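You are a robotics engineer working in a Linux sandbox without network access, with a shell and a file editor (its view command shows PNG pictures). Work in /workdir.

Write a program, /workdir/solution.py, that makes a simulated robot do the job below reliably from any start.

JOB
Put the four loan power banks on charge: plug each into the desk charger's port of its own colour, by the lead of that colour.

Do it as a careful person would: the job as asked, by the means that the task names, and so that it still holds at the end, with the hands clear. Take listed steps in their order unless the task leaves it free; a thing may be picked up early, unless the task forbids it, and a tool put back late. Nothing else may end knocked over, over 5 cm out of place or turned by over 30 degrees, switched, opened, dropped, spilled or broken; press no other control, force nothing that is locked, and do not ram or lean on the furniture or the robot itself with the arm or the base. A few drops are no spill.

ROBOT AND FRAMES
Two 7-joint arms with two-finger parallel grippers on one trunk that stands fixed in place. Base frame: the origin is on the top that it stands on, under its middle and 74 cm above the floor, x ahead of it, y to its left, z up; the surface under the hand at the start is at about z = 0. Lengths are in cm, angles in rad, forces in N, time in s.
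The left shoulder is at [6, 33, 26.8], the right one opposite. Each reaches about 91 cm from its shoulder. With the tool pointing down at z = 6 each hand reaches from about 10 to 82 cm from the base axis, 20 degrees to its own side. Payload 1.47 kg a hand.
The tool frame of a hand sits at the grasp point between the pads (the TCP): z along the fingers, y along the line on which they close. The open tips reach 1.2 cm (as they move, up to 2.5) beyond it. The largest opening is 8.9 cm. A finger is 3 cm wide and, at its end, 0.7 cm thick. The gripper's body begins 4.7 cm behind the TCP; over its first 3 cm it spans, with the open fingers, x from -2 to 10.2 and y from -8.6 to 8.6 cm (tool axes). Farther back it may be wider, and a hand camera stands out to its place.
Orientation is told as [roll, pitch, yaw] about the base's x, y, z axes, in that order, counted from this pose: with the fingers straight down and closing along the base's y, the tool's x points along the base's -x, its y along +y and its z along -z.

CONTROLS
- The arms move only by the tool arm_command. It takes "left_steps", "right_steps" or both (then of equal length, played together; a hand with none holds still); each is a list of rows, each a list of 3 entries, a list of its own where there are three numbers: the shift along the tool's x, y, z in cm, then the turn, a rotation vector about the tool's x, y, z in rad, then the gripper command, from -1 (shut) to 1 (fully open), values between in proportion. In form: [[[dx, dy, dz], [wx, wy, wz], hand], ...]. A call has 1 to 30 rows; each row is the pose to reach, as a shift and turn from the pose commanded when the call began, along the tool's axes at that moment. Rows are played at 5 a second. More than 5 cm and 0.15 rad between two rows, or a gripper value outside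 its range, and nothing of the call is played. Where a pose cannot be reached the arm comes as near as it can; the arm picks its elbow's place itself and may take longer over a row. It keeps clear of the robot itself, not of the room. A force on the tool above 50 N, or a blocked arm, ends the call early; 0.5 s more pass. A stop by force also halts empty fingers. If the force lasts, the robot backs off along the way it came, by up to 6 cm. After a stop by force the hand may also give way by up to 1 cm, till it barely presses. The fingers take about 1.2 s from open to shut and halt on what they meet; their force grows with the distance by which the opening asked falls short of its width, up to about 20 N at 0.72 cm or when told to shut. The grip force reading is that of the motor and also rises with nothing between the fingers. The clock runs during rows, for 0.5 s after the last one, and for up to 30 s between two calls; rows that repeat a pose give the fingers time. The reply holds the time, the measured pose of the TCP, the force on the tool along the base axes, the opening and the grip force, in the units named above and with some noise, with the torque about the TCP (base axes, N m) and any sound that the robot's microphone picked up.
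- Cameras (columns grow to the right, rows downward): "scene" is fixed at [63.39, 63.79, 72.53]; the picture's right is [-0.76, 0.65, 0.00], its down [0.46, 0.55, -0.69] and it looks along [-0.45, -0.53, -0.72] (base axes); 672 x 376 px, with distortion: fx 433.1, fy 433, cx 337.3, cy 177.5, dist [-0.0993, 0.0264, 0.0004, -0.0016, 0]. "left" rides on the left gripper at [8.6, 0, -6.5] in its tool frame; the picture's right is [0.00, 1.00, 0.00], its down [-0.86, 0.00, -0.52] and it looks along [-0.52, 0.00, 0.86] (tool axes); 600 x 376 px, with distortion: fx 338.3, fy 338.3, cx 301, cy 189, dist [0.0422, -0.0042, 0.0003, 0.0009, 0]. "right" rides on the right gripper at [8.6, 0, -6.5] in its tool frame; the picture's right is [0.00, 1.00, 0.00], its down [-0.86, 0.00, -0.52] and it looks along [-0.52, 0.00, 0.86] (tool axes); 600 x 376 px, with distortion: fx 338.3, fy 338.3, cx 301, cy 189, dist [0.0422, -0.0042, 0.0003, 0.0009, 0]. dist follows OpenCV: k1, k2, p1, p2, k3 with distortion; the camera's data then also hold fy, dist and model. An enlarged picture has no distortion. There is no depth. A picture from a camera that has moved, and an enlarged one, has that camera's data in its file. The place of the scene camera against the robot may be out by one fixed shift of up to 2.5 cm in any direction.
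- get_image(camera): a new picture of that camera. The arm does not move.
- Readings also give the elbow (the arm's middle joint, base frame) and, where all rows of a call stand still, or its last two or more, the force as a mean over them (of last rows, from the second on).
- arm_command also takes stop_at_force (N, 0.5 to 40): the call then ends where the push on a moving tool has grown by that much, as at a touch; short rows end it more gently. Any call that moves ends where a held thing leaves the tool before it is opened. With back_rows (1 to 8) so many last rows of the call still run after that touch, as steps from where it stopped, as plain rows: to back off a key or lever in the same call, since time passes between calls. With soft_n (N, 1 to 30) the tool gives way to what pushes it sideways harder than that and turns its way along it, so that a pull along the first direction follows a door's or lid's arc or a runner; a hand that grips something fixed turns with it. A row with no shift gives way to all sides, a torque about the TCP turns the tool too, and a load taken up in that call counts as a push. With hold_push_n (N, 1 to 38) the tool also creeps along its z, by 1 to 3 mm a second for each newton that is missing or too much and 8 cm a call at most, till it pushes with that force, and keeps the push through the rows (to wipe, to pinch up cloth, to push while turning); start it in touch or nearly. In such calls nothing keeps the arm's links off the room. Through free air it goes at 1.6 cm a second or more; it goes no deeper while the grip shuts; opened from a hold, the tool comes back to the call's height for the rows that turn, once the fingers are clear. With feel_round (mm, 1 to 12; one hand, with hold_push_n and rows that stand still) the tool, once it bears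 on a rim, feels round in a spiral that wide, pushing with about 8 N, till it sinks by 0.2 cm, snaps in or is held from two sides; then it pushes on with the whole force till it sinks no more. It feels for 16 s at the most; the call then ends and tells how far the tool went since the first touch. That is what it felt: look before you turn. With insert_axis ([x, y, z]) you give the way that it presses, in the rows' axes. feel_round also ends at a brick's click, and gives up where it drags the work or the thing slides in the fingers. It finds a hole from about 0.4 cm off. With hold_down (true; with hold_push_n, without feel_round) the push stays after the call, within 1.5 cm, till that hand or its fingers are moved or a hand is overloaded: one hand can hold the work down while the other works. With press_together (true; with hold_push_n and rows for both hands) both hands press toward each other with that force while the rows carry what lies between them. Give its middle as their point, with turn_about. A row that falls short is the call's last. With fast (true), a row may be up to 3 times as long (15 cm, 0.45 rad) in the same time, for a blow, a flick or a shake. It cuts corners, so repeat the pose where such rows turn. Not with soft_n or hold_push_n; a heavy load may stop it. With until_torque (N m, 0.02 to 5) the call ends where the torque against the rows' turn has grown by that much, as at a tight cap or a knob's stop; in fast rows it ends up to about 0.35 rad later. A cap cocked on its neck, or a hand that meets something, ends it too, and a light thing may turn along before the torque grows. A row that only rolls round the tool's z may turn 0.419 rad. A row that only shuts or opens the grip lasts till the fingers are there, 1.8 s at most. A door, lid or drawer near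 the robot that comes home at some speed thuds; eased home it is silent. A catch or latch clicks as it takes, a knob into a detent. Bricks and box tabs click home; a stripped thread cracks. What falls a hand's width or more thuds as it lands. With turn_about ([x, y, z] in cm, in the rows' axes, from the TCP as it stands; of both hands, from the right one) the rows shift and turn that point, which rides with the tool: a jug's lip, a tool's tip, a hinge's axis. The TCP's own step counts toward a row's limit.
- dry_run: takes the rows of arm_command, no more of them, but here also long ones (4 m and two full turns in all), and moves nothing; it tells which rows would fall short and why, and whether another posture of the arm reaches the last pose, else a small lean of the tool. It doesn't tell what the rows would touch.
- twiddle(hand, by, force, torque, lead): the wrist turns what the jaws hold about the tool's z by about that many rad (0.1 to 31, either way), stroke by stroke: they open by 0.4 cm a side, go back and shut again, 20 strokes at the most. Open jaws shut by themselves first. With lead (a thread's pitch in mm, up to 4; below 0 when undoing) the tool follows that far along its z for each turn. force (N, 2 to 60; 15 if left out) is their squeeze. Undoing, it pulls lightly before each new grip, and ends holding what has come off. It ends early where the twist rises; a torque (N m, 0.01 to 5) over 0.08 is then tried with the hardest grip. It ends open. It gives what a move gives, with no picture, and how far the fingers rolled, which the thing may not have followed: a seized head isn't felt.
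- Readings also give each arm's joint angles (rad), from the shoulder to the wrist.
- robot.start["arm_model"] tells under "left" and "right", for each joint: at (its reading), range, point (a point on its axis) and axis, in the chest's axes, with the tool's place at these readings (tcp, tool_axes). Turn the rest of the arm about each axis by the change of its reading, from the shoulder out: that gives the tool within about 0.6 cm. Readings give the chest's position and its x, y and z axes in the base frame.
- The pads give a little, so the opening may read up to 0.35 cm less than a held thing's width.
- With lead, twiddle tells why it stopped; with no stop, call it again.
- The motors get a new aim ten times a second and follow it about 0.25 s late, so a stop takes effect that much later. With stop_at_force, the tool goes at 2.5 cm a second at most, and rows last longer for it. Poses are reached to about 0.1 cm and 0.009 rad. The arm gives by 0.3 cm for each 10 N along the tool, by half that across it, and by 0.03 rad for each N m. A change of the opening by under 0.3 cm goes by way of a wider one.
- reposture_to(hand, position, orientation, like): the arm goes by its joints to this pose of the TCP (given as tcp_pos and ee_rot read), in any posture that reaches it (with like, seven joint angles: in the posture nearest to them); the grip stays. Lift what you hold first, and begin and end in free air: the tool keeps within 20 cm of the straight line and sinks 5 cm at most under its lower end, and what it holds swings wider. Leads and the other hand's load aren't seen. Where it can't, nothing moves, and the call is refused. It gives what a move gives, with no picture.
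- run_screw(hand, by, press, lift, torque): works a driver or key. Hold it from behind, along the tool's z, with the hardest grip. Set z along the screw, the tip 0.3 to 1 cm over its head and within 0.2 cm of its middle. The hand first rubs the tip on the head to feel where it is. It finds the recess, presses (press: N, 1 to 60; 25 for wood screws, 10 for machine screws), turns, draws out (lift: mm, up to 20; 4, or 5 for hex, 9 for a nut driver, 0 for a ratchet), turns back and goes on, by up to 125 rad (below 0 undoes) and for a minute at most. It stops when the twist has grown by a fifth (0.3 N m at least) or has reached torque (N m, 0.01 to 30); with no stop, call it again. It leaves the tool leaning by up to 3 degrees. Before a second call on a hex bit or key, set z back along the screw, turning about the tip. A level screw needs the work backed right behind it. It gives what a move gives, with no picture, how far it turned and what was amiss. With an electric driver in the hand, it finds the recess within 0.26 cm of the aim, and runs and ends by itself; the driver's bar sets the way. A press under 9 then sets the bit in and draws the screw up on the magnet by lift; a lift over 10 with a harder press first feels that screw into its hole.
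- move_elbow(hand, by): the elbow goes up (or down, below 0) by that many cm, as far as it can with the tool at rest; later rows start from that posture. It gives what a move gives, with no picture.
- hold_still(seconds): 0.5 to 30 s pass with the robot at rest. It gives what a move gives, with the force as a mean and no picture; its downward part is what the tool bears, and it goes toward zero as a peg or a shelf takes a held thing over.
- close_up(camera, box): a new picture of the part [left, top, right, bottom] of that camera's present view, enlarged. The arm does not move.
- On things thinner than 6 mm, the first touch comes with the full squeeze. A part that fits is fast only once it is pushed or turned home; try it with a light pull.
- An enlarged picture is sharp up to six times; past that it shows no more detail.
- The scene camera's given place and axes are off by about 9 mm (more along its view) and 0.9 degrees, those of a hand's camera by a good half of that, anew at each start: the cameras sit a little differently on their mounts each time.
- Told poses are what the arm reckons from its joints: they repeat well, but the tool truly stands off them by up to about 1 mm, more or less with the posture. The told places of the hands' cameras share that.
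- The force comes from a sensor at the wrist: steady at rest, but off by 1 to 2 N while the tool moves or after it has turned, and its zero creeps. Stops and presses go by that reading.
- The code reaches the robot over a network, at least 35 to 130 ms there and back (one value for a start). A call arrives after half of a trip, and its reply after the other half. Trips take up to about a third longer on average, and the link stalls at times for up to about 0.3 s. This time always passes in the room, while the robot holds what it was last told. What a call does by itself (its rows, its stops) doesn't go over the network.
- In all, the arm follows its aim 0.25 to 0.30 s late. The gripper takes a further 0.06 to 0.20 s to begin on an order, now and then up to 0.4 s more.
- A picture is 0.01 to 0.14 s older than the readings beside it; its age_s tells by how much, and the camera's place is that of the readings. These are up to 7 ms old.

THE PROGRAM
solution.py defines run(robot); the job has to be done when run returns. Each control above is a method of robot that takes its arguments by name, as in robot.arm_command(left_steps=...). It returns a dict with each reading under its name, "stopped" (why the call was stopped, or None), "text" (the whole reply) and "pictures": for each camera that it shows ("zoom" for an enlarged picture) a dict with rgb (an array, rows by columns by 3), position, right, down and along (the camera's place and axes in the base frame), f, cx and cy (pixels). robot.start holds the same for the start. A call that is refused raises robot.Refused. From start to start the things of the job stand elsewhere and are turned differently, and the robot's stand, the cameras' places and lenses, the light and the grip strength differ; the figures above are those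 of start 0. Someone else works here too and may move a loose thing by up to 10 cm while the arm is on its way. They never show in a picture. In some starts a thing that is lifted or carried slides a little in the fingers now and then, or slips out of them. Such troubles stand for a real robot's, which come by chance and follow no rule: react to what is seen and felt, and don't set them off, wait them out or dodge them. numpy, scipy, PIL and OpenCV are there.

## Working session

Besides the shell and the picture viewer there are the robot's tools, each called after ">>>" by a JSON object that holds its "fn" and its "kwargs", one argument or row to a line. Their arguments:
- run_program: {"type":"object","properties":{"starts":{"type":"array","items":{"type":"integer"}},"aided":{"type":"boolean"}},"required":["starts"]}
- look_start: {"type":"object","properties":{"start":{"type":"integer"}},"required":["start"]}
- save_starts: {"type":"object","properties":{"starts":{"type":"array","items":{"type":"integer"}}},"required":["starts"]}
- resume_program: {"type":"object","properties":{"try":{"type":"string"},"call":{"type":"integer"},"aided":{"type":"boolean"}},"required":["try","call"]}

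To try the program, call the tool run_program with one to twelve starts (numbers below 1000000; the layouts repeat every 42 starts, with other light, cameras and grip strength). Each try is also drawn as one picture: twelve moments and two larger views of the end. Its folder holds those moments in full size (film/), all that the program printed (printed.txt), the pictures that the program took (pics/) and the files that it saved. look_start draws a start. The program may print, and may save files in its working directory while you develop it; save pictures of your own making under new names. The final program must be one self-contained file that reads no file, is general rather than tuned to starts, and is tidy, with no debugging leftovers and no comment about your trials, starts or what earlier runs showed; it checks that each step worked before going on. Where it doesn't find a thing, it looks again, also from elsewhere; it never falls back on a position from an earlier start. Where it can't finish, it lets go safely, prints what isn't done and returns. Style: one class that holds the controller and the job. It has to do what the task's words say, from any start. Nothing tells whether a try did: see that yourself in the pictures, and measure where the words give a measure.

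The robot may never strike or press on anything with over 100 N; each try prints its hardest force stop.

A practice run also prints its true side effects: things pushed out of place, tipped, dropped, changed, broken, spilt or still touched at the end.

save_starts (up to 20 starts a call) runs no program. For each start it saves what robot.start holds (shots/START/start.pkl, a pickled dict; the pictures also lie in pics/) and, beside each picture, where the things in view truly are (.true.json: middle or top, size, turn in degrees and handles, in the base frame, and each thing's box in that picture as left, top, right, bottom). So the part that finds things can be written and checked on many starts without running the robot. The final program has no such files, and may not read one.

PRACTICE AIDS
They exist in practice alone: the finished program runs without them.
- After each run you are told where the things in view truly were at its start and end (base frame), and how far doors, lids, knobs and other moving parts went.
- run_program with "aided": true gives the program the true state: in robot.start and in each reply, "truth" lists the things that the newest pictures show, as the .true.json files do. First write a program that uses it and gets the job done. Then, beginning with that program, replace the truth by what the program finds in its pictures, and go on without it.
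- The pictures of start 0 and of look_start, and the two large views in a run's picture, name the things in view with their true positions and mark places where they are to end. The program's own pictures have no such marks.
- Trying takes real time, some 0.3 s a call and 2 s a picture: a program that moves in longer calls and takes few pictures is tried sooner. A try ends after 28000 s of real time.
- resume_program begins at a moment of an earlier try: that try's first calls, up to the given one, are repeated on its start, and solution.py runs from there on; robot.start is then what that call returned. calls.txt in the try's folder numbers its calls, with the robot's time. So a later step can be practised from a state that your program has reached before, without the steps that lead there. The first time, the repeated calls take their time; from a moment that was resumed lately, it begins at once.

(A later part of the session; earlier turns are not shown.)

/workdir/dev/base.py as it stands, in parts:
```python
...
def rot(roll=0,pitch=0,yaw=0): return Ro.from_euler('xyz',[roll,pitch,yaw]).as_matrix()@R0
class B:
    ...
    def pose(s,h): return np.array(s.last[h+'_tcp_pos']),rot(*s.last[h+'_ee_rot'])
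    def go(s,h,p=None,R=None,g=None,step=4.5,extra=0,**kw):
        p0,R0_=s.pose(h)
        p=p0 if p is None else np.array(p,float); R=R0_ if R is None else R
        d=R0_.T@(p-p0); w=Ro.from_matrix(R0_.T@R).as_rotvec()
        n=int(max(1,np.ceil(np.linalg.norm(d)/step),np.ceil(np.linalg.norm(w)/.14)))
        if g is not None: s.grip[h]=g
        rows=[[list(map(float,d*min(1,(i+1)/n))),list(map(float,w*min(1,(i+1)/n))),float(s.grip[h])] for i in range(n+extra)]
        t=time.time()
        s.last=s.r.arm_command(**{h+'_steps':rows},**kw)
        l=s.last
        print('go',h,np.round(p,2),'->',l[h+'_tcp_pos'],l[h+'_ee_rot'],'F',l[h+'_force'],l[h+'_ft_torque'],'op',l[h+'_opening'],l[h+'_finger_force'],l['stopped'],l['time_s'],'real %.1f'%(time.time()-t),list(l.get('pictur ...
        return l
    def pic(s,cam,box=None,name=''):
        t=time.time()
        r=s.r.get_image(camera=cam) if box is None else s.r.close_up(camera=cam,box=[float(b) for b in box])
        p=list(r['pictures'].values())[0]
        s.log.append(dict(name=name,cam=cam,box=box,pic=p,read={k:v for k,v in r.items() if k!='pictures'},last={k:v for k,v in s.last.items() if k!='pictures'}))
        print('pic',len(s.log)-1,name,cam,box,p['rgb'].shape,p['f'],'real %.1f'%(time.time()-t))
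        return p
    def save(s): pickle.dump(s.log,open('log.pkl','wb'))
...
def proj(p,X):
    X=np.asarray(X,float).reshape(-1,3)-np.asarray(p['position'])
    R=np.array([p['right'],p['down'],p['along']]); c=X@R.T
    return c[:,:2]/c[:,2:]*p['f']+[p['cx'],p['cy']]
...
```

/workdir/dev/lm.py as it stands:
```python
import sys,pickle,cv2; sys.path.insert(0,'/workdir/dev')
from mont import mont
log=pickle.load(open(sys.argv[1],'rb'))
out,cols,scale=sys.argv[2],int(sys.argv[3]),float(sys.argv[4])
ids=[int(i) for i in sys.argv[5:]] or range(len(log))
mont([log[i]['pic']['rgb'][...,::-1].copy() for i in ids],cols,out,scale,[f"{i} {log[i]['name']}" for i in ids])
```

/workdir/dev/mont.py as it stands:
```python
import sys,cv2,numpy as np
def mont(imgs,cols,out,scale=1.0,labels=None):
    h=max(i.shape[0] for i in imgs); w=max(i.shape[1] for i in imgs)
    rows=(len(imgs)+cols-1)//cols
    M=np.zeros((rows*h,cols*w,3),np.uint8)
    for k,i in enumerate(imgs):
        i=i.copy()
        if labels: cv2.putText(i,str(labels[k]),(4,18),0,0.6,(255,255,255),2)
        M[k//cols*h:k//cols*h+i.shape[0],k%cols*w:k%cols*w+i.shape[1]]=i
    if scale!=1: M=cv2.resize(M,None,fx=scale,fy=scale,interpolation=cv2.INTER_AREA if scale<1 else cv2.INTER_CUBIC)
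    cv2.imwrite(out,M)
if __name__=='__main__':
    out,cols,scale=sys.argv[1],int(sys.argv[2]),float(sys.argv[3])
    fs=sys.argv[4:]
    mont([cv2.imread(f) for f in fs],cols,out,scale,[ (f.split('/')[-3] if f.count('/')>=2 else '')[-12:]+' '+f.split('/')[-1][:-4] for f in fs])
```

View /workdir/v/a.png

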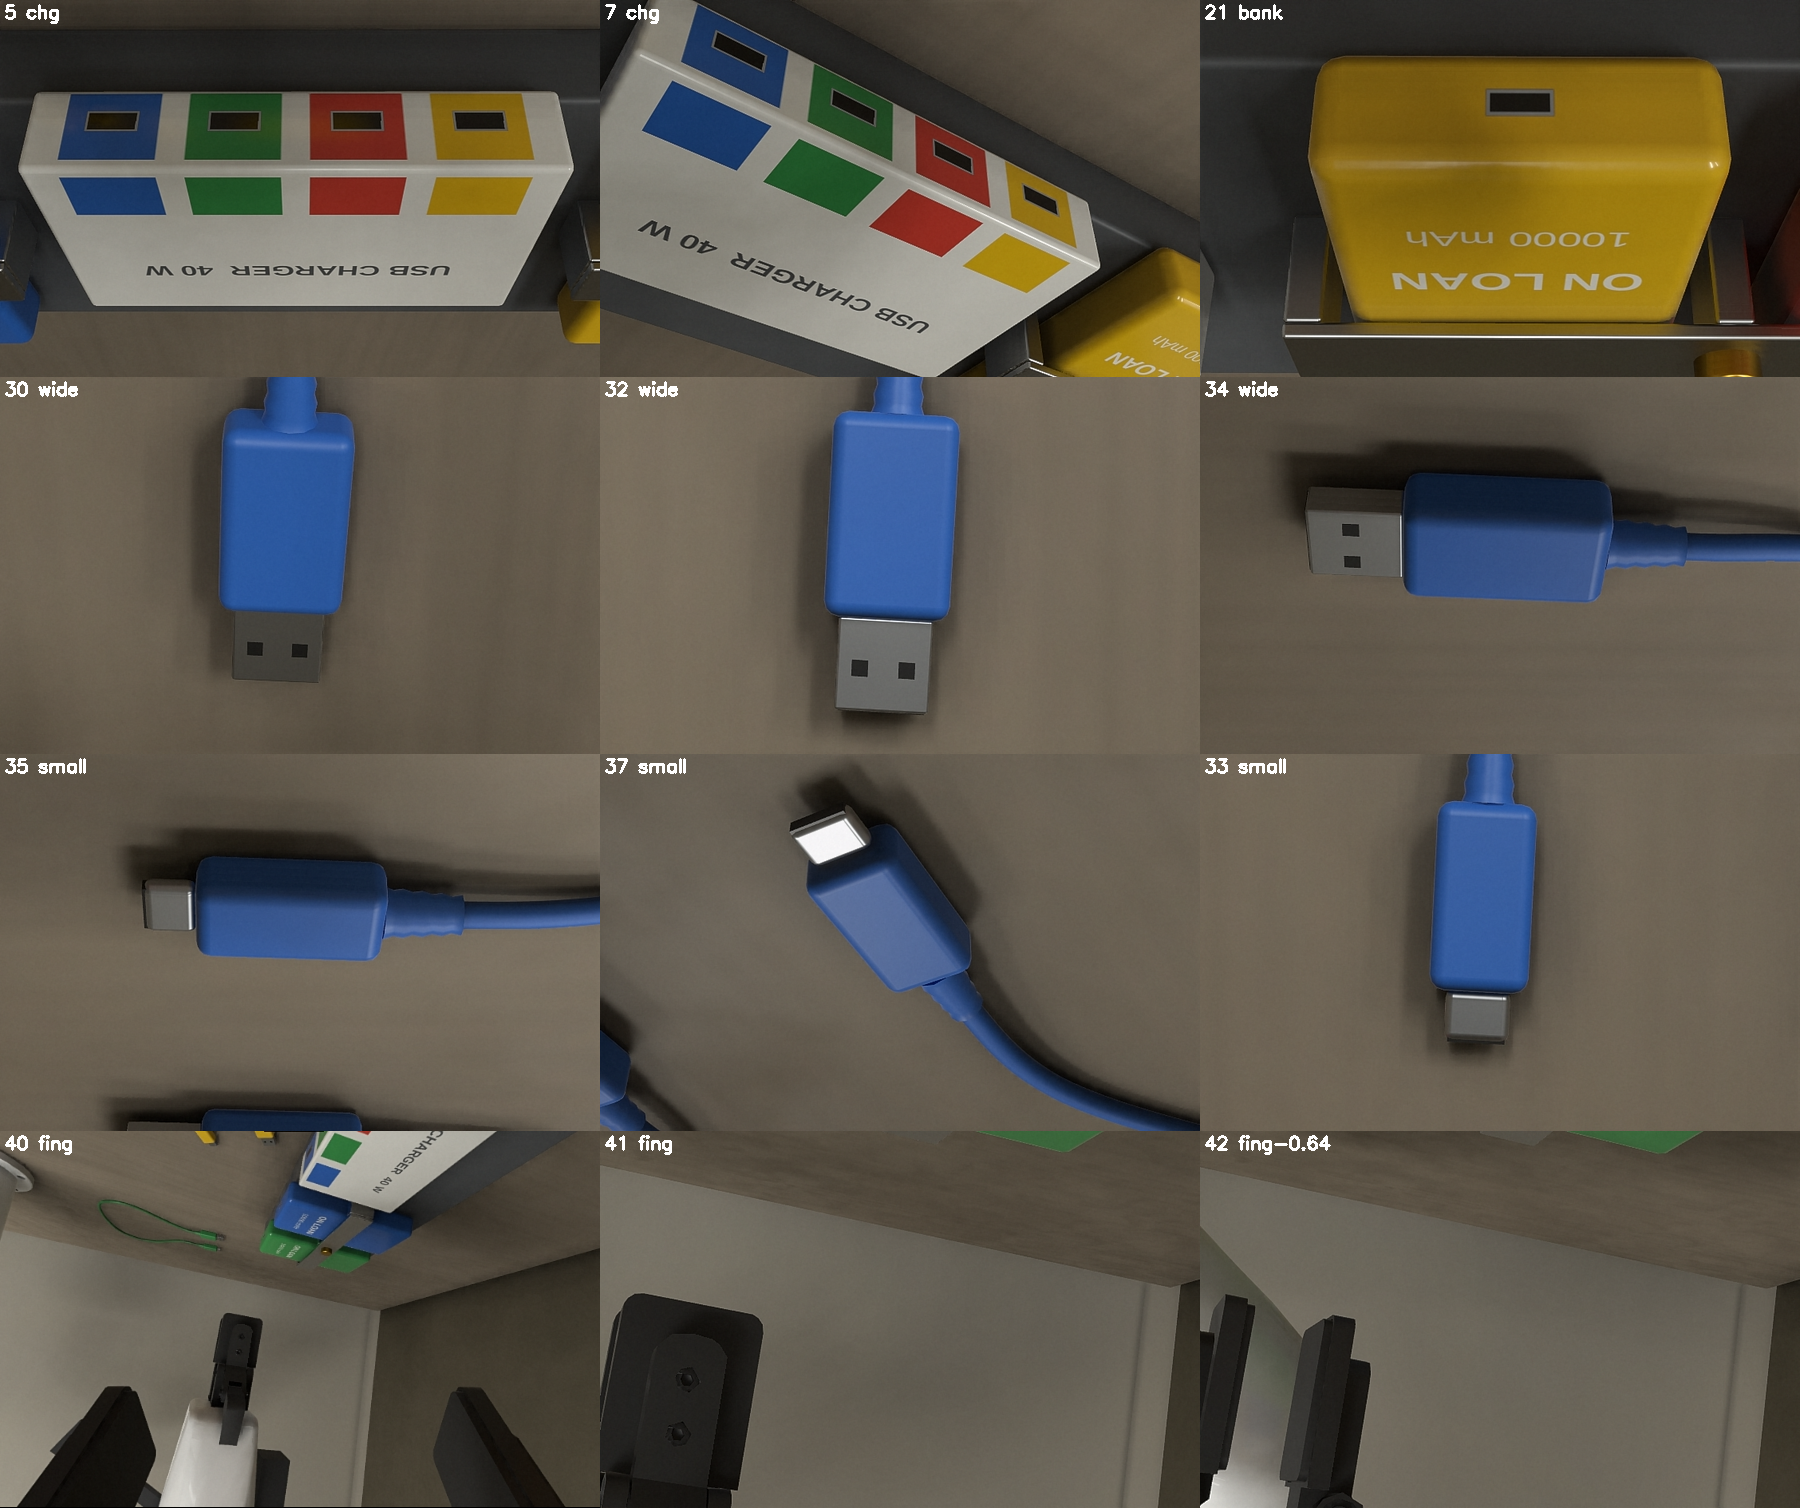

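```bash
cd /workdir; cat > dev/vis.py <<'E'
import numpy as np, cv2, pickle
from scipy.spatial.transform import Rotation as Ro
from scipy.optimize import least_squares
from scipy import ndimage as ndi
class View:
    def __init__(s,p,mount=np.zeros(6)):
        s.p=p; s.rgb=np.asarray(p['rgb'],np.float32)
        s.o0=np.array(p['position'],float); A=np.array([p['right'],p['down'],p['along']],float)
        u,_,vt=np.linalg.svd(A); s.A0=u@vt
        s.f=np.array([p['f'],p.get('fy',p['f'])]); s.c0=np.array([p['cx'],p['cy']]); s.c=s.c0.copy(); s.d=np.array(p.get('dist',np.zeros(5)),float)
        s.set(mount)
    def set(s,m):
        s.o=s.o0+m[:3]@s.A0; s.A=Ro.from_rotvec(m[3:6]).as_matrix()@s.A0; return s
    def proj(s,X):
        c=(np.asarray(X,float)-s.o)@s.A.T; x=c[...,0]/c[...,2]; y=c[...,1]/c[...,2]
        k1,k2,p1,p2,k3=s.d; r=x*x+y*y; g=1+r*(k1+r*(k2+r*k3))
        return np.stack([x*g+2*p1*x*y+p2*(r+2*x*x),y*g+p1*(r+2*y*y)+2*p2*x*y],-1)*s.f+s.c
    def rays(s,uv):
        K=np.array([[s.f[0],0,s.c[0]],[0,s.f[1],s.c[1]],[0,0,1]])
        n=cv2.undistortPoints(np.asarray(uv,float).reshape(-1,1,2),K,s.d).reshape(-1,2)
        return np.c_[n,np.ones(len(n))]@s.A
    def onz(s,uv,z,ax=2):
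        r=s.rays(uv); return s.o+r*((z-s.o[ax])/r[:,ax])[:,None]
    def sample(s,uv):
        uv=np.asarray(uv,np.float32)
        return cv2.remap(s.rgb,uv[...,0],uv[...,1],cv2.INTER_LINEAR,borderMode=cv2.BORDER_REPLICATE)
def tri(vs,uvs):
    A=np.zeros((3,3));b=np.zeros(3)
    for v,uv in zip(vs,uvs):
        r=v.rays(uv)[0]; r/=np.linalg.norm(r); M=np.eye(3)-np.outer(r,r); A+=M; b+=M@v.o
    return np.linalg.solve(A,b)
def edges(v,P,T,reach):
    """P points, T tangents"""
    uv=v.proj(P); t=v.proj(P+1e-3*T)-uv; t/=np.linalg.norm(t,axis=1,keepdims=True); n=t[:,::-1]*[1,-1]
    s=np.arange(-reach-2,reach+2.01,.25)
    prof=sum(v.sample(uv[:,None]+s[None,:,None]*n[:,None]+k*t[:,None]) for k in (-1,0,1))/3
    g=np.linalg.norm(ndi.gaussian_filter1d(prof,2.5,axis=1,order=1),axis=2)*4
    i=g[:,8:-8].argmax(1)+8; r=np.arange(len(P))
    a,b,c=g[r,i-1],g[r,i],g[r,i+1]
    off=s[i]+.25*np.clip(.5*(a-c)/np.minimum(a-2*b+c,-1e-6),-1,1)
    h,w=v.rgb.shape[:2]
    ok=(b>6)&(b>=a)&(b>=c)&(uv[:,0]>4)&(uv[:,0]<w-5)&(uv[:,1]>4)&(uv[:,1]<h-5)
    return uv+off[:,None]*n,n,ok
def quad(C,n=6,m=.15):
    C=np.asarray(C,float); D=np.roll(C,-1,0)-C; t=np.linspace(m,1-m,n)
    return (C[:,None]+t[None,:,None]*D[:,None]).reshape(-1,3),np.repeat(D/np.linalg.norm(D,axis=1,keepdims=True),n,0)
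E
cat > dev/fit1.py <<'E'
import sys; sys.path.insert(0,'dev')
from vis import *
np.set_printoptions(precision=3,suppress=True,linewidth=150)
log=pickle.load(open('runs/006_start0/log.pkl','rb'))
V=[View(l['pic']) for l in log]
a,b=V[5],V[7]
for p,q in [((58,160),(81,62)),((157,160),(177,110)),((70,94),(98,4)),((59,177),(71,81)),((157,177),(171,125)),((76,214),(42,131)),((533,177),(468,263)),((112,121),(141,52)),((479,121),(441,199))]:
    print(tri([a,b],[p,q]))
E
python3 dev/fit1.py
```

```text
[42.584 -6.873  4.824]
[42.768 -4.117  4.699]
[42.511 -6.894  2.467]
[43.01  -6.898  5.129]
[42.998 -4.122  5.108]
[45.006 -6.884  5.171]
[43.032  6.596  5.095]
[42.471 -5.489  3.53 ]
[42.423  5.132  3.536]
```

```bash
cd /workdir; cat > dev/fit2.py <<'E'
import sys; sys.path.insert(0,'dev')
from vis import *
from mont import mont
np.set_printoptions(precision=4,suppress=True,linewidth=150)
log=pickle.load(open('runs/006_start0/log.pkl','rb'))
V=[View(l['pic']) for l in log]
def classes(rgb):
    L=np.log(cv2.GaussianBlur(rgb,(0,0),.7)+6); a=L[...,0]-L[...,1]; b=L[...,2]-L[...,1]
    return {'blue':(a<-.3)&(b>.25),'green':(a<-.35)&(b<-.2),'red':(a>.65),'yellow':(b<-.8)&(a>-.1)&(a<.6)}
# centroid based init: top patches and port holes
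obs=[]
for k in range(18):
    v=V[k]
    for i,(c,m) in enumerate(classes(v.rgb).items()):
        n,lab,st,ce=cv2.connectedComponentsWithStats(m.astype(np.uint8))
        u=v.proj([44,-5.5+3.55*i,5.14]); d=np.linalg.norm(ce-u,axis=1); d[0]=1e9; d[st[:,4]<60]=1e9; j=d.argmin()
        if d[j]<v.f[0]*.04: obs.append((k,i,0,ce[j]))
        n,lab,st,ce=cv2.connectedComponentsWithStats((~m).astype(np.uint8),connectivity=4)
        u=v.proj([42.45,-5.5+3.55*i,3.53]); d=np.linalg.norm(ce-u,axis=1); d[0]=1e9; d[st[:,4]<30]=1e9; j=d.argmin()
        if d[j]<v.f[0]*.04: obs.append((k,i,1,ce[j]))
def r0(x):
    for v in V[:18]: v.set(x[:6])
    return np.concatenate([(V[k].proj(x[6:9]+[0,(i-1.5)*x[9],0]+(0 if t else np.array([x[10],0,x[11]])))-uv)/V[k].f[0]*22 for k,i,t,uv in obs])
o=least_squares(r0,np.r_[np.zeros(6),42.5,0,3.5,3.5,1.5,1.6],loss='soft_l1',f_scale=.05); print(len(obs),o.x,np.median(abs(o.fun)))
x=o.x
names='pitch fw fz0 fz1 tz tx0 tx1 tw ow oh iw ih rx'.split()
g=np.array([x[9],1.35,-1.15,1.15,x[11],.5,2.5,1.35,.72,.34,.65,.27,0.0])
def model(g):
    pitch,fw,fz0,fz1,tz,tx0,tx1,tw,ow,oh,iw,ih,rx=g; Q=[]
    for i in range(4):
        y=(i-1.5)*pitch
        Q+=[quad([(0,y-fw,fz0),(0,y+fw,fz0),(0,y+fw,fz1),(0,y-fw,fz1)]),quad([(tx0,y-tw,tz),(tx0,y+tw,tz),(tx1,y+tw,tz),(tx1,y-tw,tz)]),
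        quad([(rx,y-ow,-oh),(rx,y+ow,-oh),(rx,y+ow,oh),(rx,y-ow,oh)]),quad([(rx,y-iw,-ih),(rx,y+iw,-ih),(rx,y+iw,ih),(rx,y-iw,ih)])]
    return np.concatenate([q[0] for q in Q]),np.concatenate([q[1] for q in Q])
ids=list(range(1,18,2))
# params: mount6, pos3, yaw, g13, per view shift 3
p=np.r_[x[:9],0,g,np.zeros(3*len(ids))]
def world(p,j):
    P,T=model(p[10:23]); R=Ro.from_euler('z',p[9]).as_matrix()
    return P@R.T+p[6:9]+p[23+3*j:26+3*j],T@R.T
for it,reach in enumerate([6,5,3,2,1.5,1.5,1.5]):
    M=[]
    for j,k in enumerate(ids):
        V[k].set(p[:6]); e=list(edges(V[k],*world(p,j),reach)); idx=np.arange(len(e[2]))
        e[2]&=~(idx%96<6)
        if it<3: e[2]&=idx%96<48
        M.append(e)
    def res(q):
        o=[]
        for j,k in enumerate(ids):
            uv,n,ok=M[j]; o.append(((V[k].set(q[:6]).proj(world(q,j)[0])-uv)*n).sum(1)[ok])
        return np.concatenate(o+[q[23:]/.05*.3,(q[:23]-p[:23])*.5])
    o=least_squares(res,p,loss='soft_l1',f_scale=.3); p=o.x
    print(it,np.median(abs(o.fun)),p[:10],dict(zip(names,p[10:23].round(3).tolist())))
print(p[23:].reshape(-1,3))
np.save('dev/p0.npy',p)
ims=[]
for j,k in enumerate(ids[:4]):
    im=cv2.resize(V[k].rgb[...,::-1].astype(np.uint8),None,fx=2,fy=2,interpolation=cv2.INTER_CUBIC)
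    for u in V[k].proj(world(p,j)[0]): cv2.circle(im,tuple(np.round((u+.5)*2-.5).astype(int).tolist()),1,(255,0,255),-1)
    ims.append(im)
cv2.imwrite('v/a.png',ims[2][150:480])
E
python3 dev/fit2.py
```

```text
133 [ 0.2313  0.2208  0.6678  0.0129  0.0013  0.0006 42.4547  0.0052  4.2018  3.405   1.3887  1.5725] 0.01094290239014758
0 0.07097287024111432 [ 0.2295  0.2596  0.6543  0.0113  0.0004  0.0033 42.4915  0.0281  4.2363  0.0038] {'pitch': 3.397, 'fw': 1.301, 'fz0': -1.268, 'fz1': 1.271, 'tz': 1.604, 'tx0': 0.356, 'tx1': 2.347, 'tw': 1.304, 'ow': 0.72, 'oh': 0.34, 'iw': 0.65, 'ih': 0.27, 'rx': -0.0}
1 0.06688551264201939 [ 0.2253  0.2619  0.653   0.0112  0.0002  0.0034 42.4916  0.0271  4.2374  0.0039] {'pitch': 3.397, 'fw': 1.301, 'fz0': -1.267, 'fz1': 1.271, 'tz': 1.605, 'tx0': 0.356, 'tx1': 2.347, 'tw': 1.304, 'ow': 0.72, 'oh': 0.34, 'iw': 0.65, 'ih': 0.27, 'rx': -0.0}
2 0.06702257430544421 [ 0.2254  0.2623  0.6526  0.0112  0.0002  0.0033 42.4917  0.0271  4.2376  0.0038] {'pitch': 3.397, 'fw': 1.301, 'fz0': -1.267, 'fz1': 1.27, 'tz': 1.605, 'tx0': 0.356, 'tx1': 2.347, 'tw': 1.304, 'ow': 0.72, 'oh': 0.34, 'iw': 0.65, 'ih': 0.27, 'rx': -0.0}
3 0.09648862592211402 [ 0.2222  0.2676  0.6511  0.0111  0.0002  0.0032 42.4922  0.0244  4.232   0.0038] {'pitch': 3.396, 'fw': 1.301, 'fz0': -1.217, 'fz1': 1.28, 'tz': 1.614, 'tx0': 0.356, 'tx1': 2.347, 'tw': 1.304, 'ow': 0.669, 'oh': 0.285, 'iw': 0.66, 'ih': 0.279, 'rx': -0.037}
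4 0.08784846954337595 [ 0.2204  0.2712  0.6488  0.011   0.0002  0.0032 42.4911  0.0216  4.2338  0.0037] {'pitch': 3.396, 'fw': 1.301, 'fz0': -1.243, 'fz1': 1.28, 'tz': 1.613, 'tx0': 0.356, 'tx1': 2.347, 'tw': 1.304, 'ow': 0.661, 'oh': 0.279, 'iw': 0.661, 'ih': 0.279, 'rx': -0.039}
5 0.08540819922848161 [ 0.2206  0.2711  0.6484  0.011   0.0002  0.0032 42.491   0.0216  4.2337  0.0037] {'pitch': 3.396, 'fw': 1.301, 'fz0': -1.244, 'fz1': 1.28, 'tz': 1.613, 'tx0': 0.356, 'tx1': 2.347, 'tw': 1.304, 'ow': 0.661, 'oh': 0.279, 'iw': 0.661, 'ih': 0.279, 'rx': -0.039}
6 0.08526813828911625 [ 0.2206  0.2711  0.6486  0.011   0.0002  0.0032 42.491   0.0216  4.2337  0.0037] {'pitch': 3.396, 'fw': 1.301, 'fz0': -1.244, 'fz1': 1.28, 'tz': 1.613, 'tx0': 0.356, 'tx1': 2.347, 'tw': 1.304, 'ow': 0.661, 'oh': 0.279, 'iw': 0.661, 'ih': 0.279, 'rx': -0.039}
[[-0.0116  0.0171  0.0206]
 [ 0.0021 -0.0037  0.0094]
 [ 0.0116  0.0144 -0.018 ]
 [-0.0045  0.0173 -0.0266]
 [ 0.0102  0.0043  0.0062]
 [ 0.0024 -0.027   0.0226]
 [ 0.0051 -0.0229 -0.0163]
 [-0.0009 -0.0172  0.0181]
 [-0.0148  0.0145 -0.0171]]
```

View /workdir/v/a.png

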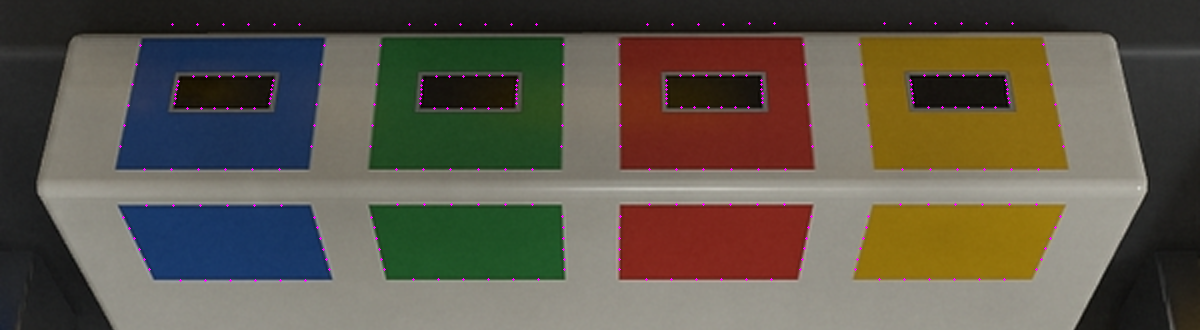

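```bash
cd /workdir; cat > dev/fit3.py <<'E'
import sys; sys.path.insert(0,'dev')
from vis import *
from mont import mont
np.set_printoptions(precision=3,suppress=True,linewidth=150)
log=pickle.load(open('runs/006_start0/log.pkl','rb'))
m=np.load('dev/p0.npy')[:6]
V=[View(l['pic'],m) for l in log]
for ids,y in [((19,21,23),13.9),((25,27,29),22.8)]:
    uvs=[]
    for k in ids:
        v=V[k]; dark=(v.rgb.max(2)<55).astype(np.uint8)
        n,lab,st,ce=cv2.connectedComponentsWithStats(dark); d=np.linalg.norm(ce-v.proj([42.5,y,4.2]),axis=1); d[0]=1e9; d[(st[:,4]<100)|(st[:,4]>3000)]=1e9; uvs.append(ce[d.argmin()])
    p=np.r_[tri([V[k] for k in ids],uvs),.47,.19]; print(p)
    def mod(p): 
        x,y,z,w,h=p; return quad([(x,y-w,z-h),(x,y+w,z-h),(x,y+w,z+h),(x,y-w,z+h)])
    for reach in (3,2,1.5):
        M=[edges(V[k],*mod(p),reach) for k in ids]
        o=least_squares(lambda q:np.concatenate([((V[k].proj(mod(q)[0])-e[0])*e[1]).sum(1)[e[2]] for k,e in zip(ids,M)]),p,loss='soft_l1',f_scale=.3); p=o.x
    print(p,np.median(abs(o.fun)))
# plate
v=V[20]
def P(k,*uv): return V[k].onz(uv,0)
# plugs: rounded-box silhouette via support function
def sil(v,c,R,half,r):
    K=np.array([[a,b,d] for a in(-1,1) for b in(-1,1) for d in(-1,1)])*(half-r)@R.T+c
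    uv=v.proj(K); rad=r*v.f[0]/((K-v.o)@v.A[2]); return uv,rad
ims=[]
for ids,p in [((30,32,34,36,38),[36.3,40.2,.45,-.05,1.3,.8,.45,.15]),((31,33,35,37,39),[36.2,34.3,.4,-.05,1.2,.65,.4,.15])]:
    data=[]
    for k in ids:
        rgb=V[k].rgb; s=cv2.resize(rgb[...,2]-rgb[...,0],None,fx=4,fy=4,interpolation=cv2.INTER_CUBIC)
        hi=cv2.dilate(s,np.ones((21,21))); lo=cv2.erode(s,np.ones((21,21)))
        mk=np.where((hi>20)&(lo<3),s>(hi+lo)/2,s>10).astype(np.uint8)
        c=max(cv2.findContours(mk,0,1)[0],key=len)[::12,0]; data.append((c+.5)/4-.5)
    def res(q):
        o=[]
        for j,(k,c) in enumerate(zip(ids,data)):
            uv,rad=sil(V[k],q[:3]+q[8+3*j:11+3*j],Ro.from_euler('z',q[3]).as_matrix(),q[4:7],q[7])
            a=np.linspace(0,2*np.pi,1440,endpoint=False); N=np.c_[np.cos(a),np.sin(a)]
            h=(uv@N.T+rad[:,None]).max(0); o.append((c@N.T-h).max(1))
        return np.concatenate(o+[q[8:]/.02*2])
    p=np.r_[p,np.zeros(15)]
    for fs in (5,1.5,.7):
        o=least_squares(res,p,loss='cauchy',f_scale=fs); p=o.x
    print(p[:8],np.median(abs(o.fun)),p[8:])
    for k,c in zip(ids,data):
        im=V[k].rgb[...,::-1].astype(np.uint8).copy()
    R=Ro.from_euler('z',p[3]).as_matrix()
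    def loc(X,j=1): return (X-p[:3]-p[8+3*j:11+3*j])@R
    if ids[0]==30:
        for a,b in [((235,329),(109,198)),((327,333),(106,138)),((259,291),(152,185)),((306,294),(150,153))]: print('wide',loc(tri([V[32],V[34]],[a,b])))
        print(loc(V[34].onz([(486,150),(486,188),(560,160),(560,187)],.45),2))
    else:
        for a,b in [((250,284),(147,173)),((303,286),(146,129))]: print('small',loc(tri([V[33],V[35]],[a,b])))
        print(loc(V[33].onz([(246,265),(309,267),(277,290)],.4)),loc(V[35].onz([(464,142),(464,180)],.4),2))
v=V[20]; cv2.imwrite('v/a.png',np.hstack([V[20].rgb,V[26].rgb,V[16].rgb])[...,::-1])
E
python3 dev/fit3.py
```

```text
[42.453 14.538  4.215  0.47   0.19 ]
[42.451 14.527  4.215  0.479  0.179] 0.26648488571187495
[42.412 23.524  4.28   0.47   0.19 ]
[42.41  23.505  4.283  0.477  0.179] 0.11752988140182516
[36.296 40.259  0.496 -0.049  1.294  0.793  0.451  0.208] 0.26128477830025076 [ 0.021  0.02  -0.029 -0.001 -0.001  0.    -0.035 -0.002  0.001 -0.    -0.027  0.028  0.056  0.018 -0.045]
wide [ 2.298 -0.543  1.2  ]
wide [ 2.625  0.622 -0.858]
wide [ 1.863 -0.291  0.755]
wide [ 2.005  0.301 -0.315]
[[-2.282 -0.304 -0.047]
 [-2.408  0.422 -0.047]
 [-3.26  -0.175 -0.047]
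 [-3.374  0.344 -0.047]]
[35.837 34.294  1.837 -0.053  1.531  0.622  0.11  -0.109] 2.45701080772011 [ 0.001  0.001 -1.468 -0.002 -0.016 -1.503 -0.32  -1.512  0.     0.001 -0.265 -0.953  0.151  0.027 -1.448]
small [ 2.001 -0.299  0.764]
small [ 2.162  0.365 -0.6  ]
[[ 1.885 -0.389  0.066]
 [ 1.865  0.425  0.066]
 [ 2.187  0.029  0.066]] [[-1.742  1.197 -1.437]
 [-1.857  1.923 -1.437]][ WARN:0@287.462] global loadsave.cpp:1063 imwrite_ Unsupported depth image for selected encoder is fallbacked to CV_8U.
```

View /workdir/v/a.png

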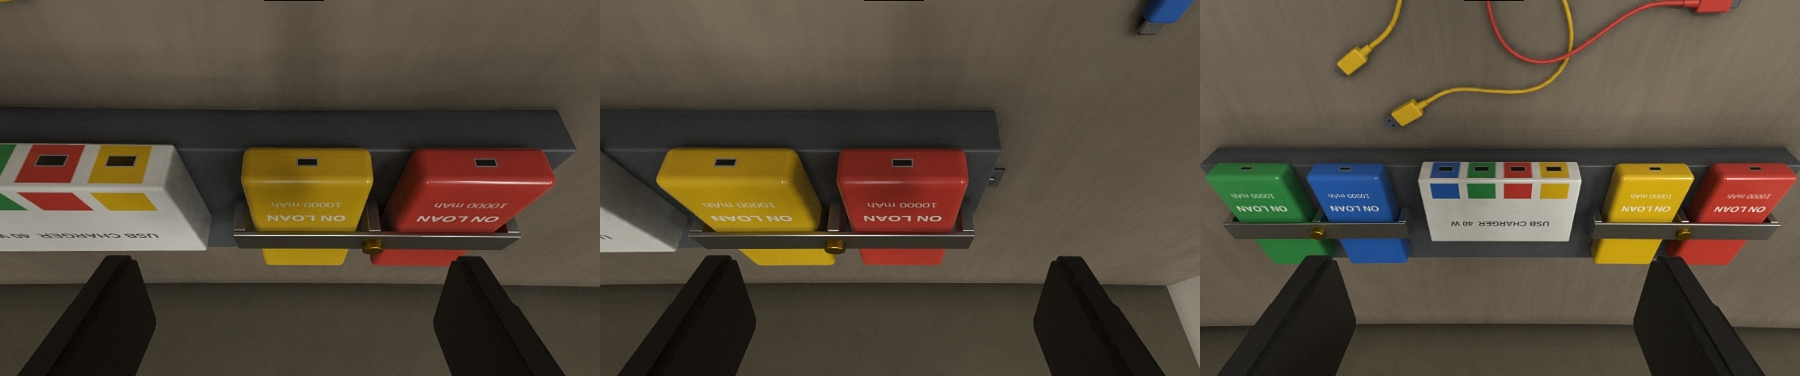

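```bash
cd /workdir; cat dev/base.py > solution.py; cat >> solution.py <<'E'
def G(w): return (w+.04)/4.445-1
def run(robot):
    b=B(robot); h='left'
    b.go('right',[35,-45,25],rot())
    for w in (3.2,1.6,1.3):
        b.go(h,[36,27,3.2],rot(),g=G(w),extra=3)
        b.go(h,[36,27,1.8],rot(),step=.06,stop_at_force=3)
        print(b.last['text'][-400:])
        b.go(h,[36,27,3.2],rot())
    b.go(h,[35.85,40.27,7],rot(0,0,-.05),g=G(3.2),extra=3)
    b.go(h,[35.85,40.27,2.6],rot(0,0,-.05),step=1,extra=2)
    b.pic(h,name='pre')
    b.go(h,g=-1,extra=3)
    b.pic(h,name='grasp')
    b.pic(h,[226,100,376,300],name='grasp')
    b.go(h,[35,40,9],rot())
    b.pic(h,[226,100,376,300],name='lift')
    b.go(h,[36,-5.1,9],rot(),step=2)
    b.pic('scene')
    b.go(h,[39,-5.1,6.35],rot(),step=1,extra=2)
    b.go(h,[39,-5.1,6.35],rot(),step=1,extra=2)
    b.pic(h,name='front')
    b.pic(h,[226,160,376,300],name='front')
    b.save()
E
```

```text
(no output)
```

>>> {"fn": "run_program", "kwargs": {
  "starts": [0],
  "aided": true
}}

```text
start 0: the program ran to its end; ended at 37 s after 24 calls; force stops 0; side effects: loan lead blue a is still touched; picture: runs/007_start0/film.png
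truly, at the start (base frame, cm): blue charging lead middle [25.2, 37.8, 0.2]; wide blue plug middle [36.9, 40.2, 0.5], turned -93.0 degrees; small blue plug middle [36.5, 34.3, 0.4], turned -93.0 degrees; red charging lead middle [26.4, 4.7, 0.3]; wide red plug middle [23.6, 16.1, 0.5], turned 0.0 degrees; small red plug middle [29.6, 16.2, 0.4], turned 0.0 degrees; yellow charging lead middle [30.4, -1.3, 0.3]; wide yellow plug middle [39.0, -9.3, 0.5], turned -150.0 degrees; small yellow plug middle [34.0, -12.7, 0.4], turned -147.0 degrees; green charging lead middle [24.6, -42.2, 0.2]; wide green plug middle [35.9, -38.3, 0.5], turned -86.0 degrees; small green plug middle [36.2, -44.3, 0.4], turned -86.0 degrees
truly, at the end (base frame, cm): blue charging lead middle [30.9, 9.9, 1.5]; wide blue plug middle [40.1, -5.1, 4.2], turned -90.0 degrees; small blue plug middle [33.8, 24.3, 0.4], turned -47.0 degrees; red charging lead middle [26.4, 4.7, 0.3]; wide red plug middle [23.6, 16.1, 0.5], turned -1.0 degrees; small red plug middle [29.6, 16.2, 0.4], turned 0.0 degrees; yellow charging lead middle [30.4, -1.3, 0.3]; wide yellow plug middle [39.0, -9.3, 0.5], turned -150.0 degrees; small yellow plug middle [34.0, -12.7, 0.4], turned -147.0 degrees; green charging lead middle [24.6, -42.2, 0.2]; wide green plug middle [35.9, -38.3, 0.5], turned -86.0 degrees; small green plug middle [36.2, -44.3, 0.4], turned -86.0 degrees
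, 3.17] [0.002, -0.009, -0.002] F [0.3, -0.2, -0.2] [0.04, 0.05, 0.0] op 1.61 0.0 None 15.4 real 0.8 []
go left [36.  27.   3.2] -> [35.94, 26.97, 3.27] [0.002, 0.005, -0.002] F [0.0, 0.0, 0.1] [0.01, 0.01, 0.0] op 1.33 0.1 None 16.8 real 1.2 []
go left [36.  27.   1.8] -> [36.03, 26.97, 2.56] [0.002, 0.004, -0.002] F [-0.1, -0.2, 0.1] [0.02, -0.05, 0.01] op 1.33 0.1 stopped in row 14 (left hand): the force on the tool changed by as much as was asked; the commanded pose now lies on the row's line, as far along as the tool got 20.1 real 2.4 []
, -0.834, 2.435, -0.641, 1.468, -2.906]
right_elbow: [-7.21, -50.32, 47.12]
left joints allow a turn about the tool's z of: [0.175, -5.934]
chest position: [0.02, 0.01, 26.8]
chest axes: [[1.0, 0.0, 0.0], [0.0, 1.0, 0.0], [0.0, 0.0, 1.0]]
stopped in row 14 (left hand): the force on the tool changed by as much as was asked; the commanded pose now lies on the row's line, as far along as the tool got
go left [36.  27.   3.2] -> [35.93, 27.05, 3.16] [-0.005, -0.003, 0.007] F [0.1, 0.0, -0.1] [0.0, 0.01, 0.0] op 1.33 0.1 None 21.0 real 0.6 []
go left [35.85 40.27  7.  ] -> [35.96, 40.25, 7.0] [0.0, 0.002, -0.052] F [-0.1, 0.0, -0.2] [0.0, -0.03, 0.0] op 3.2 0.1 None 23.0 real 1.8 []
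go left [35.85 40.27  2.6 ] -> [35.77, 40.27, 2.65] [0.0, 0.002, -0.052] F [0.0, -0.1, -0.1] [0.02, -0.01, 0.01] op 3.2 0.1 None 25.0 real 2.3 []
pic 0 pre left None (376, 600, 3) 338.3 real 1.1
go left [35.77 40.27  2.65] -> [35.77, 40.27, 2.65] [0.0, 0.002, -0.052] F [0.1, 0.1, -0.1] [-0.01, -0.01, 0.01] op 1.61 20.0 None 27.1 real 2.7 []
pic 1 grasp left None (376, 600, 3) 338.3 real 1.0
pic 2 grasp left [226, 100, 376, 300] (377, 600, 3) 639.5 real 0.8
go left [35. 40.  9.] -> [35.05, 39.94, 8.99] [-0.002, -0.005, 0.003] F [0.2, 0.1, 0.1] [-0.01, 0.02, 0.01] op 1.61 19.8 None 28.2 real 2.0 []
pic 3 lift left [226, 100, 376, 300] (377, 600, 3) 639.5 real 1.3
go left [36.  -5.1  9. ] -> [35.87, -5.01, 8.83] [0.002, 0.0, 0.002] F [0.4, 0.2, -0.1] [-0.02, 0.06, 0.0] op 1.61 19.8 None 33.5 real 13.0 []
pic 4  scene None (376, 672, 3) 433.1 real 1.5
go left [39.   -5.1   6.35] -> [39.04, -5.11, 6.35] [0.0, 0.0, 0.002] F [-0.2, 0.0, 0.0] [0.01, -0.05, 0.01] op 1.61 19.9 None 35.4 real 3.2 []
go left [39.   -5.1   6.35] -> [39.04, -5.12, 6.36] [0.0, 0.0, 0.0] F [0.0, -0.1, 0.1] [0.02, -0.01, 0.01] op 1.61 19.8 None 36.6 real 0.9 []
pic 5 front left None (376, 600, 3) 338.3 real 1.1
pic 6 front left [226, 160, 376, 300] (377, 600, 3) 913.9 real 0.6
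```

```bash
cd /workdir; grep "stopped in" runs/007_start0/printed.txt | grep ^go | cut -c1-140; tail -3 runs/007_start0/calls.txt; python3 dev/lm.py runs/007_start0/log.pkl v/a.png 3 1 0 1 3 4 5 6
```

```text
go left [36.  27.   1.8] -> [35.95, 26.98, 2.5] [-0.003, -0.002, 0.0] F [0.0, 0.0, 0.6] [0.0, 0.03, 0.0] op 3.2 0.0 stopped in row 14 (left 
go left [36.  27.   1.8] -> [36.03, 26.91, 2.54] [0.0, 0.005, 0.0] F [-0.2, 0.0, 0.8] [0.01, 0.0, 0.0] op 1.61 0.0 stopped in row 14 (left h
go left [36.  27.   1.8] -> [36.03, 26.97, 2.56] [0.002, 0.004, -0.002] F [-0.1, -0.2, 0.1] [0.02, -0.05, 0.01] op 1.33 0.1 stopped in row 1
22 36.6 s arm_command
23 36.6 s get_image
24 36.7 s close_up
```

View /workdir/v/a.png

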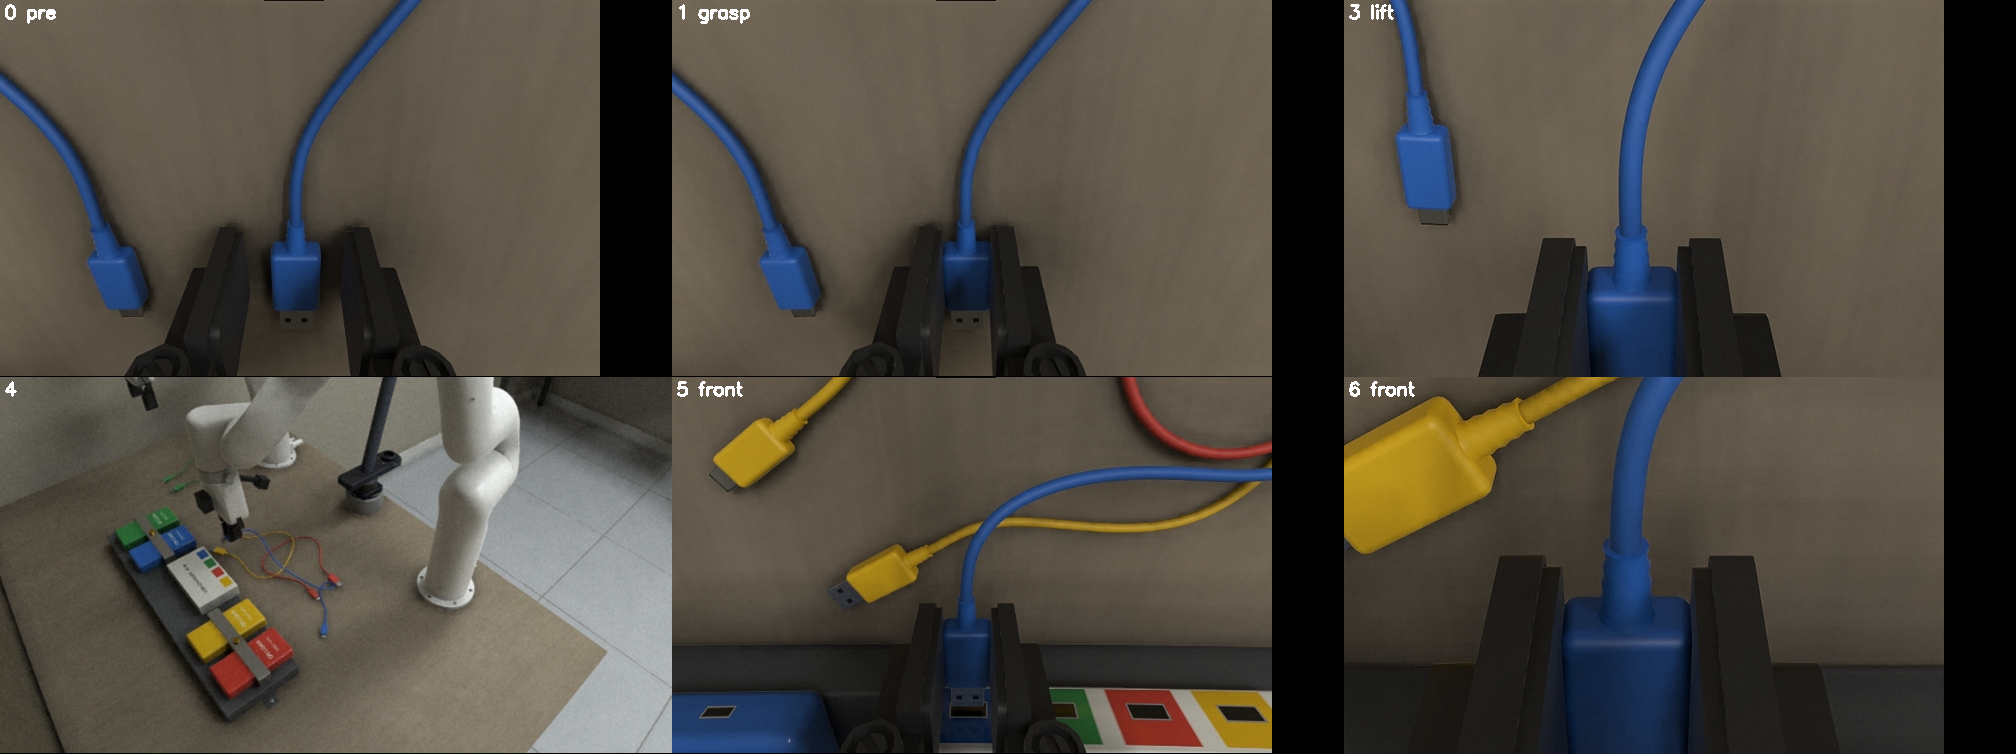

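```bash
cd /workdir; sed -i "s/,l\['stopped'\],l\['time_s'\],'real %.1f'%(time.time()-t),list(l.get('pictures',{})))/,(l['stopped'] or '')[:60],l['time_s'],[(k,l[k]) for k in l if 'sound' in k or 'heard' in k])/; s/^        print('pic'.*$//" dev/base.py; cat dev/base.py > solution.py; cat >> solution.py <<'E'
def G(w): return (w+.04)/4.445-1
def run(robot):
    b=B(robot); h='left'; b.grip[h]=-1
    for dy,dz in [(0,0),(.1,0),(.17,0),(-.1,0),(-.17,0),(0,.1),(0,.17),(0,-.1),(0,-.17)]:
        print(dy,dz)
        b.go(h,[38.9,-5.1+dy,6.38+dz],rot(),step=1,extra=1)
        b.go(h,[40.1,-5.1+dy,6.38+dz],rot(),step=.1,stop_at_force=5)
        b.pic(h,[236,270,356,346],name=f'{dy} {dz}')
        p,R=b.pose(h); b.go(h,[38.9,p[1],p[2]],step=.3)
    b.go(h,[38.9,-5.1,6.38],rot(),step=1,extra=1)
    for x in (39.8,40.1,40.3,40.5,40.6,40.7,40.8,40.9):
        b.go(h,[x,-5.1,6.38],rot(),step=.1,extra=2,stop_at_force=20)
    print(b.last['text'][-300:])
    b.pic(h,[236,270,356,346],name=f'in')
    b.go(h,g=G(2.2),extra=2)
    b.pic(h,[236,270,356,346],name=f'open')
    b.go(h,[40,-5.1,11],rot(),step=1)
    b.pic(h,name='up')
    b.save()
E
```

```text
(no output)
```

>>> {"fn": "resume_program", "kwargs": {
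  "try": "runs/007_start0",
  "call": 24,
  "aided": true
}}

```text
start 0: the program ran to its end; ended at 104 s after 50 calls; force stops 0; side effects: none; picture: runs/008_start0/film.png
truly, at the start (base frame, cm): blue charging lead middle [25.2, 37.8, 0.2]; wide blue plug middle [36.9, 40.2, 0.5], turned -93.0 degrees; small blue plug middle [36.5, 34.3, 0.4], turned -93.0 degrees; red charging lead middle [26.4, 4.7, 0.3]; wide red plug middle [23.6, 16.1, 0.5], turned 0.0 degrees; small red plug middle [29.6, 16.2, 0.4], turned 0.0 degrees; yellow charging lead middle [30.4, -1.3, 0.3]; wide yellow plug middle [39.0, -9.3, 0.5], turned -150.0 degrees; small yellow plug middle [34.0, -12.7, 0.4], turned -147.0 degrees; green charging lead middle [24.6, -42.2, 0.2]; wide green plug middle [35.9, -38.3, 0.5], turned -86.0 degrees; small green plug middle [36.2, -44.3, 0.4], turned -86.0 degrees
truly, at the end (base frame, cm): blue charging lead middle [31.4, 9.5, 1.3]; wide blue plug middle [41.8, -5.1, 4.2], turned -90.0 degrees; small blue plug middle [33.7, 23.8, 0.4], turned -48.0 degrees; red charging lead middle [26.4, 4.7, 0.3]; wide red plug middle [23.6, 16.1, 0.5], turned 0.0 degrees; small red plug middle [29.6, 16.2, 0.4], turned -1.0 degrees; yellow charging lead middle [30.4, -1.3, 0.3]; wide yellow plug middle [39.0, -9.3, 0.5], turned -150.0 degrees; small yellow plug middle [34.0, -12.7, 0.4], turned -147.0 degrees; green charging lead middle [24.6, -42.2, 0.2]; wide green plug middle [35.9, -38.3, 0.5], turned -86.0 degrees; small green plug middle [36.2, -44.3, 0.4], turned -86.0 degrees
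[0.01, -0.03, 0.0] op 1.61 19.7 stopped in row 12 (left hand): the force on the tool changed 78.0 []
go left [38.9  -5.1   6.35] -> [38.93, -5.08, 6.27] [0.0, -0.007, -0.002] F [0.0, 0.1, -0.5] [0.0, -0.01, 0.0] op 1.61 20.0  79.4 []
0 -0.17
go left [38.9  -5.1   6.21] -> [38.94, -5.09, 6.16] [0.0, 0.005, -0.002] F [0.0, 0.0, -0.6] [0.02, 0.01, 0.0] op 1.61 19.6  80.6 []
go left [40.1  -5.1   6.21] -> [39.49, -5.12, 6.15] [0.003, 0.0, -0.005] F [-1.2, 0.1, 0.1] [-0.03, 0.02, -0.01] op 1.61 19.9 stopped in row 11 (left hand): the force on the tool changed 83.5 []
go left [38.9  -5.12  6.15] -> [38.91, -5.1, 6.21] [0.003, 0.0, -0.003] F [0.0, 0.2, 0.2] [-0.03, 0.0, 0.0] op 1.61 20.1  84.5 []
go left [38.9  -5.1   6.38] -> [38.89, -5.1, 6.41] [-0.002, -0.007, 0.004] F [0.0, 0.0, -0.1] [0.0, 0.0, 0.0] op 1.61 20.0  85.5 []
go left [39.8  -5.1   6.38] -> [39.74, -5.12, 6.41] [-0.002, 0.007, 0.005] F [-2.7, 1.5, 1.8] [0.0, -0.01, 0.03] op 1.61 20.0  88.5 []
go left [40.1  -5.1   6.38] -> [39.87, -5.08, 6.39] [0.002, 0.0, -0.005] F [-5.7, 1.2, 2.5] [0.04, 0.03, 0.02] op 1.61 20.2  90.4 []
go left [40.3  -5.1   6.38] -> [40.17, -5.11, 6.38] [0.005, 0.002, -0.005] F [-9.7, 4.2, 6.2] [0.05, 0.06, 0.1] op 1.61 19.9  92.4 []
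go left [40.5  -5.1   6.38] -> [40.24, -5.15, 6.35] [0.005, 0.005, 0.0] F [-12.2, 3.5, 5.8] [0.07, 0.15, 0.08] op 1.61 20.1  94.2 []
go left [40.6  -5.1   6.38] -> [40.43, -5.12, 6.25] [-0.002, 0.005, -0.002] F [-13.5, 2.8, 3.4] [0.04, 0.18, 0.05] op 1.61 20.2  96.0 []
go left [40.7  -5.1   6.38] -> [40.74, -5.11, 6.27] [-0.002, 0.004, 0.002] F [-13.7, 2.2, 2.6] [0.02, 0.23, 0.03] op 1.61 19.9  97.8 [('heard', 'snap')]
go left [40.8  -5.1   6.38] -> [40.74, -5.11, 6.28] [-0.002, 0.005, 0.002] F [-12.9, 1.3, 0.8] [0.02, 0.26, 0.02] op 1.61 19.8  99.2 []
go left [40.9  -5.1   6.38] -> [40.74, -5.09, 6.27] [-0.004, 0.001, -0.007] F [-14.4, 1.2, -0.1] [0.05, 0.38, 0.04] op 1.61 19.6  100.6 []
 8.89
right_finger_force: 0.0
right_joint angles: [0.74, -0.932, -0.834, 2.435, -0.641, 1.468, -2.906]
right_elbow: [-7.19, -50.3, 47.11]
left joints allow a turn about the tool's z of: [0.698, -6.109]
chest position: [0.02, 0.01, 26.8]
chest axes: [[1.0, 0.0, 0.0], [0.0, 1.0, 0.0], [0.0, 0.0, 1.0]]
go left [40.74 -5.09  6.27] -> [40.74, -5.09, 6.27] [-0.004, 0.004, -0.005] F [0.2, -0.2, 0.1] [0.03, 0.03, 0.01] op 2.21 0.1  102.7 []
go left [40.  -5.1 11. ] -> [40.97, -4.99, 11.41] [-0.002, -0.028, 0.005] F [0.3, 0.0, 0.1] [0.01, 0.05, 0.0] op 2.21 0.1  104.4 []
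```

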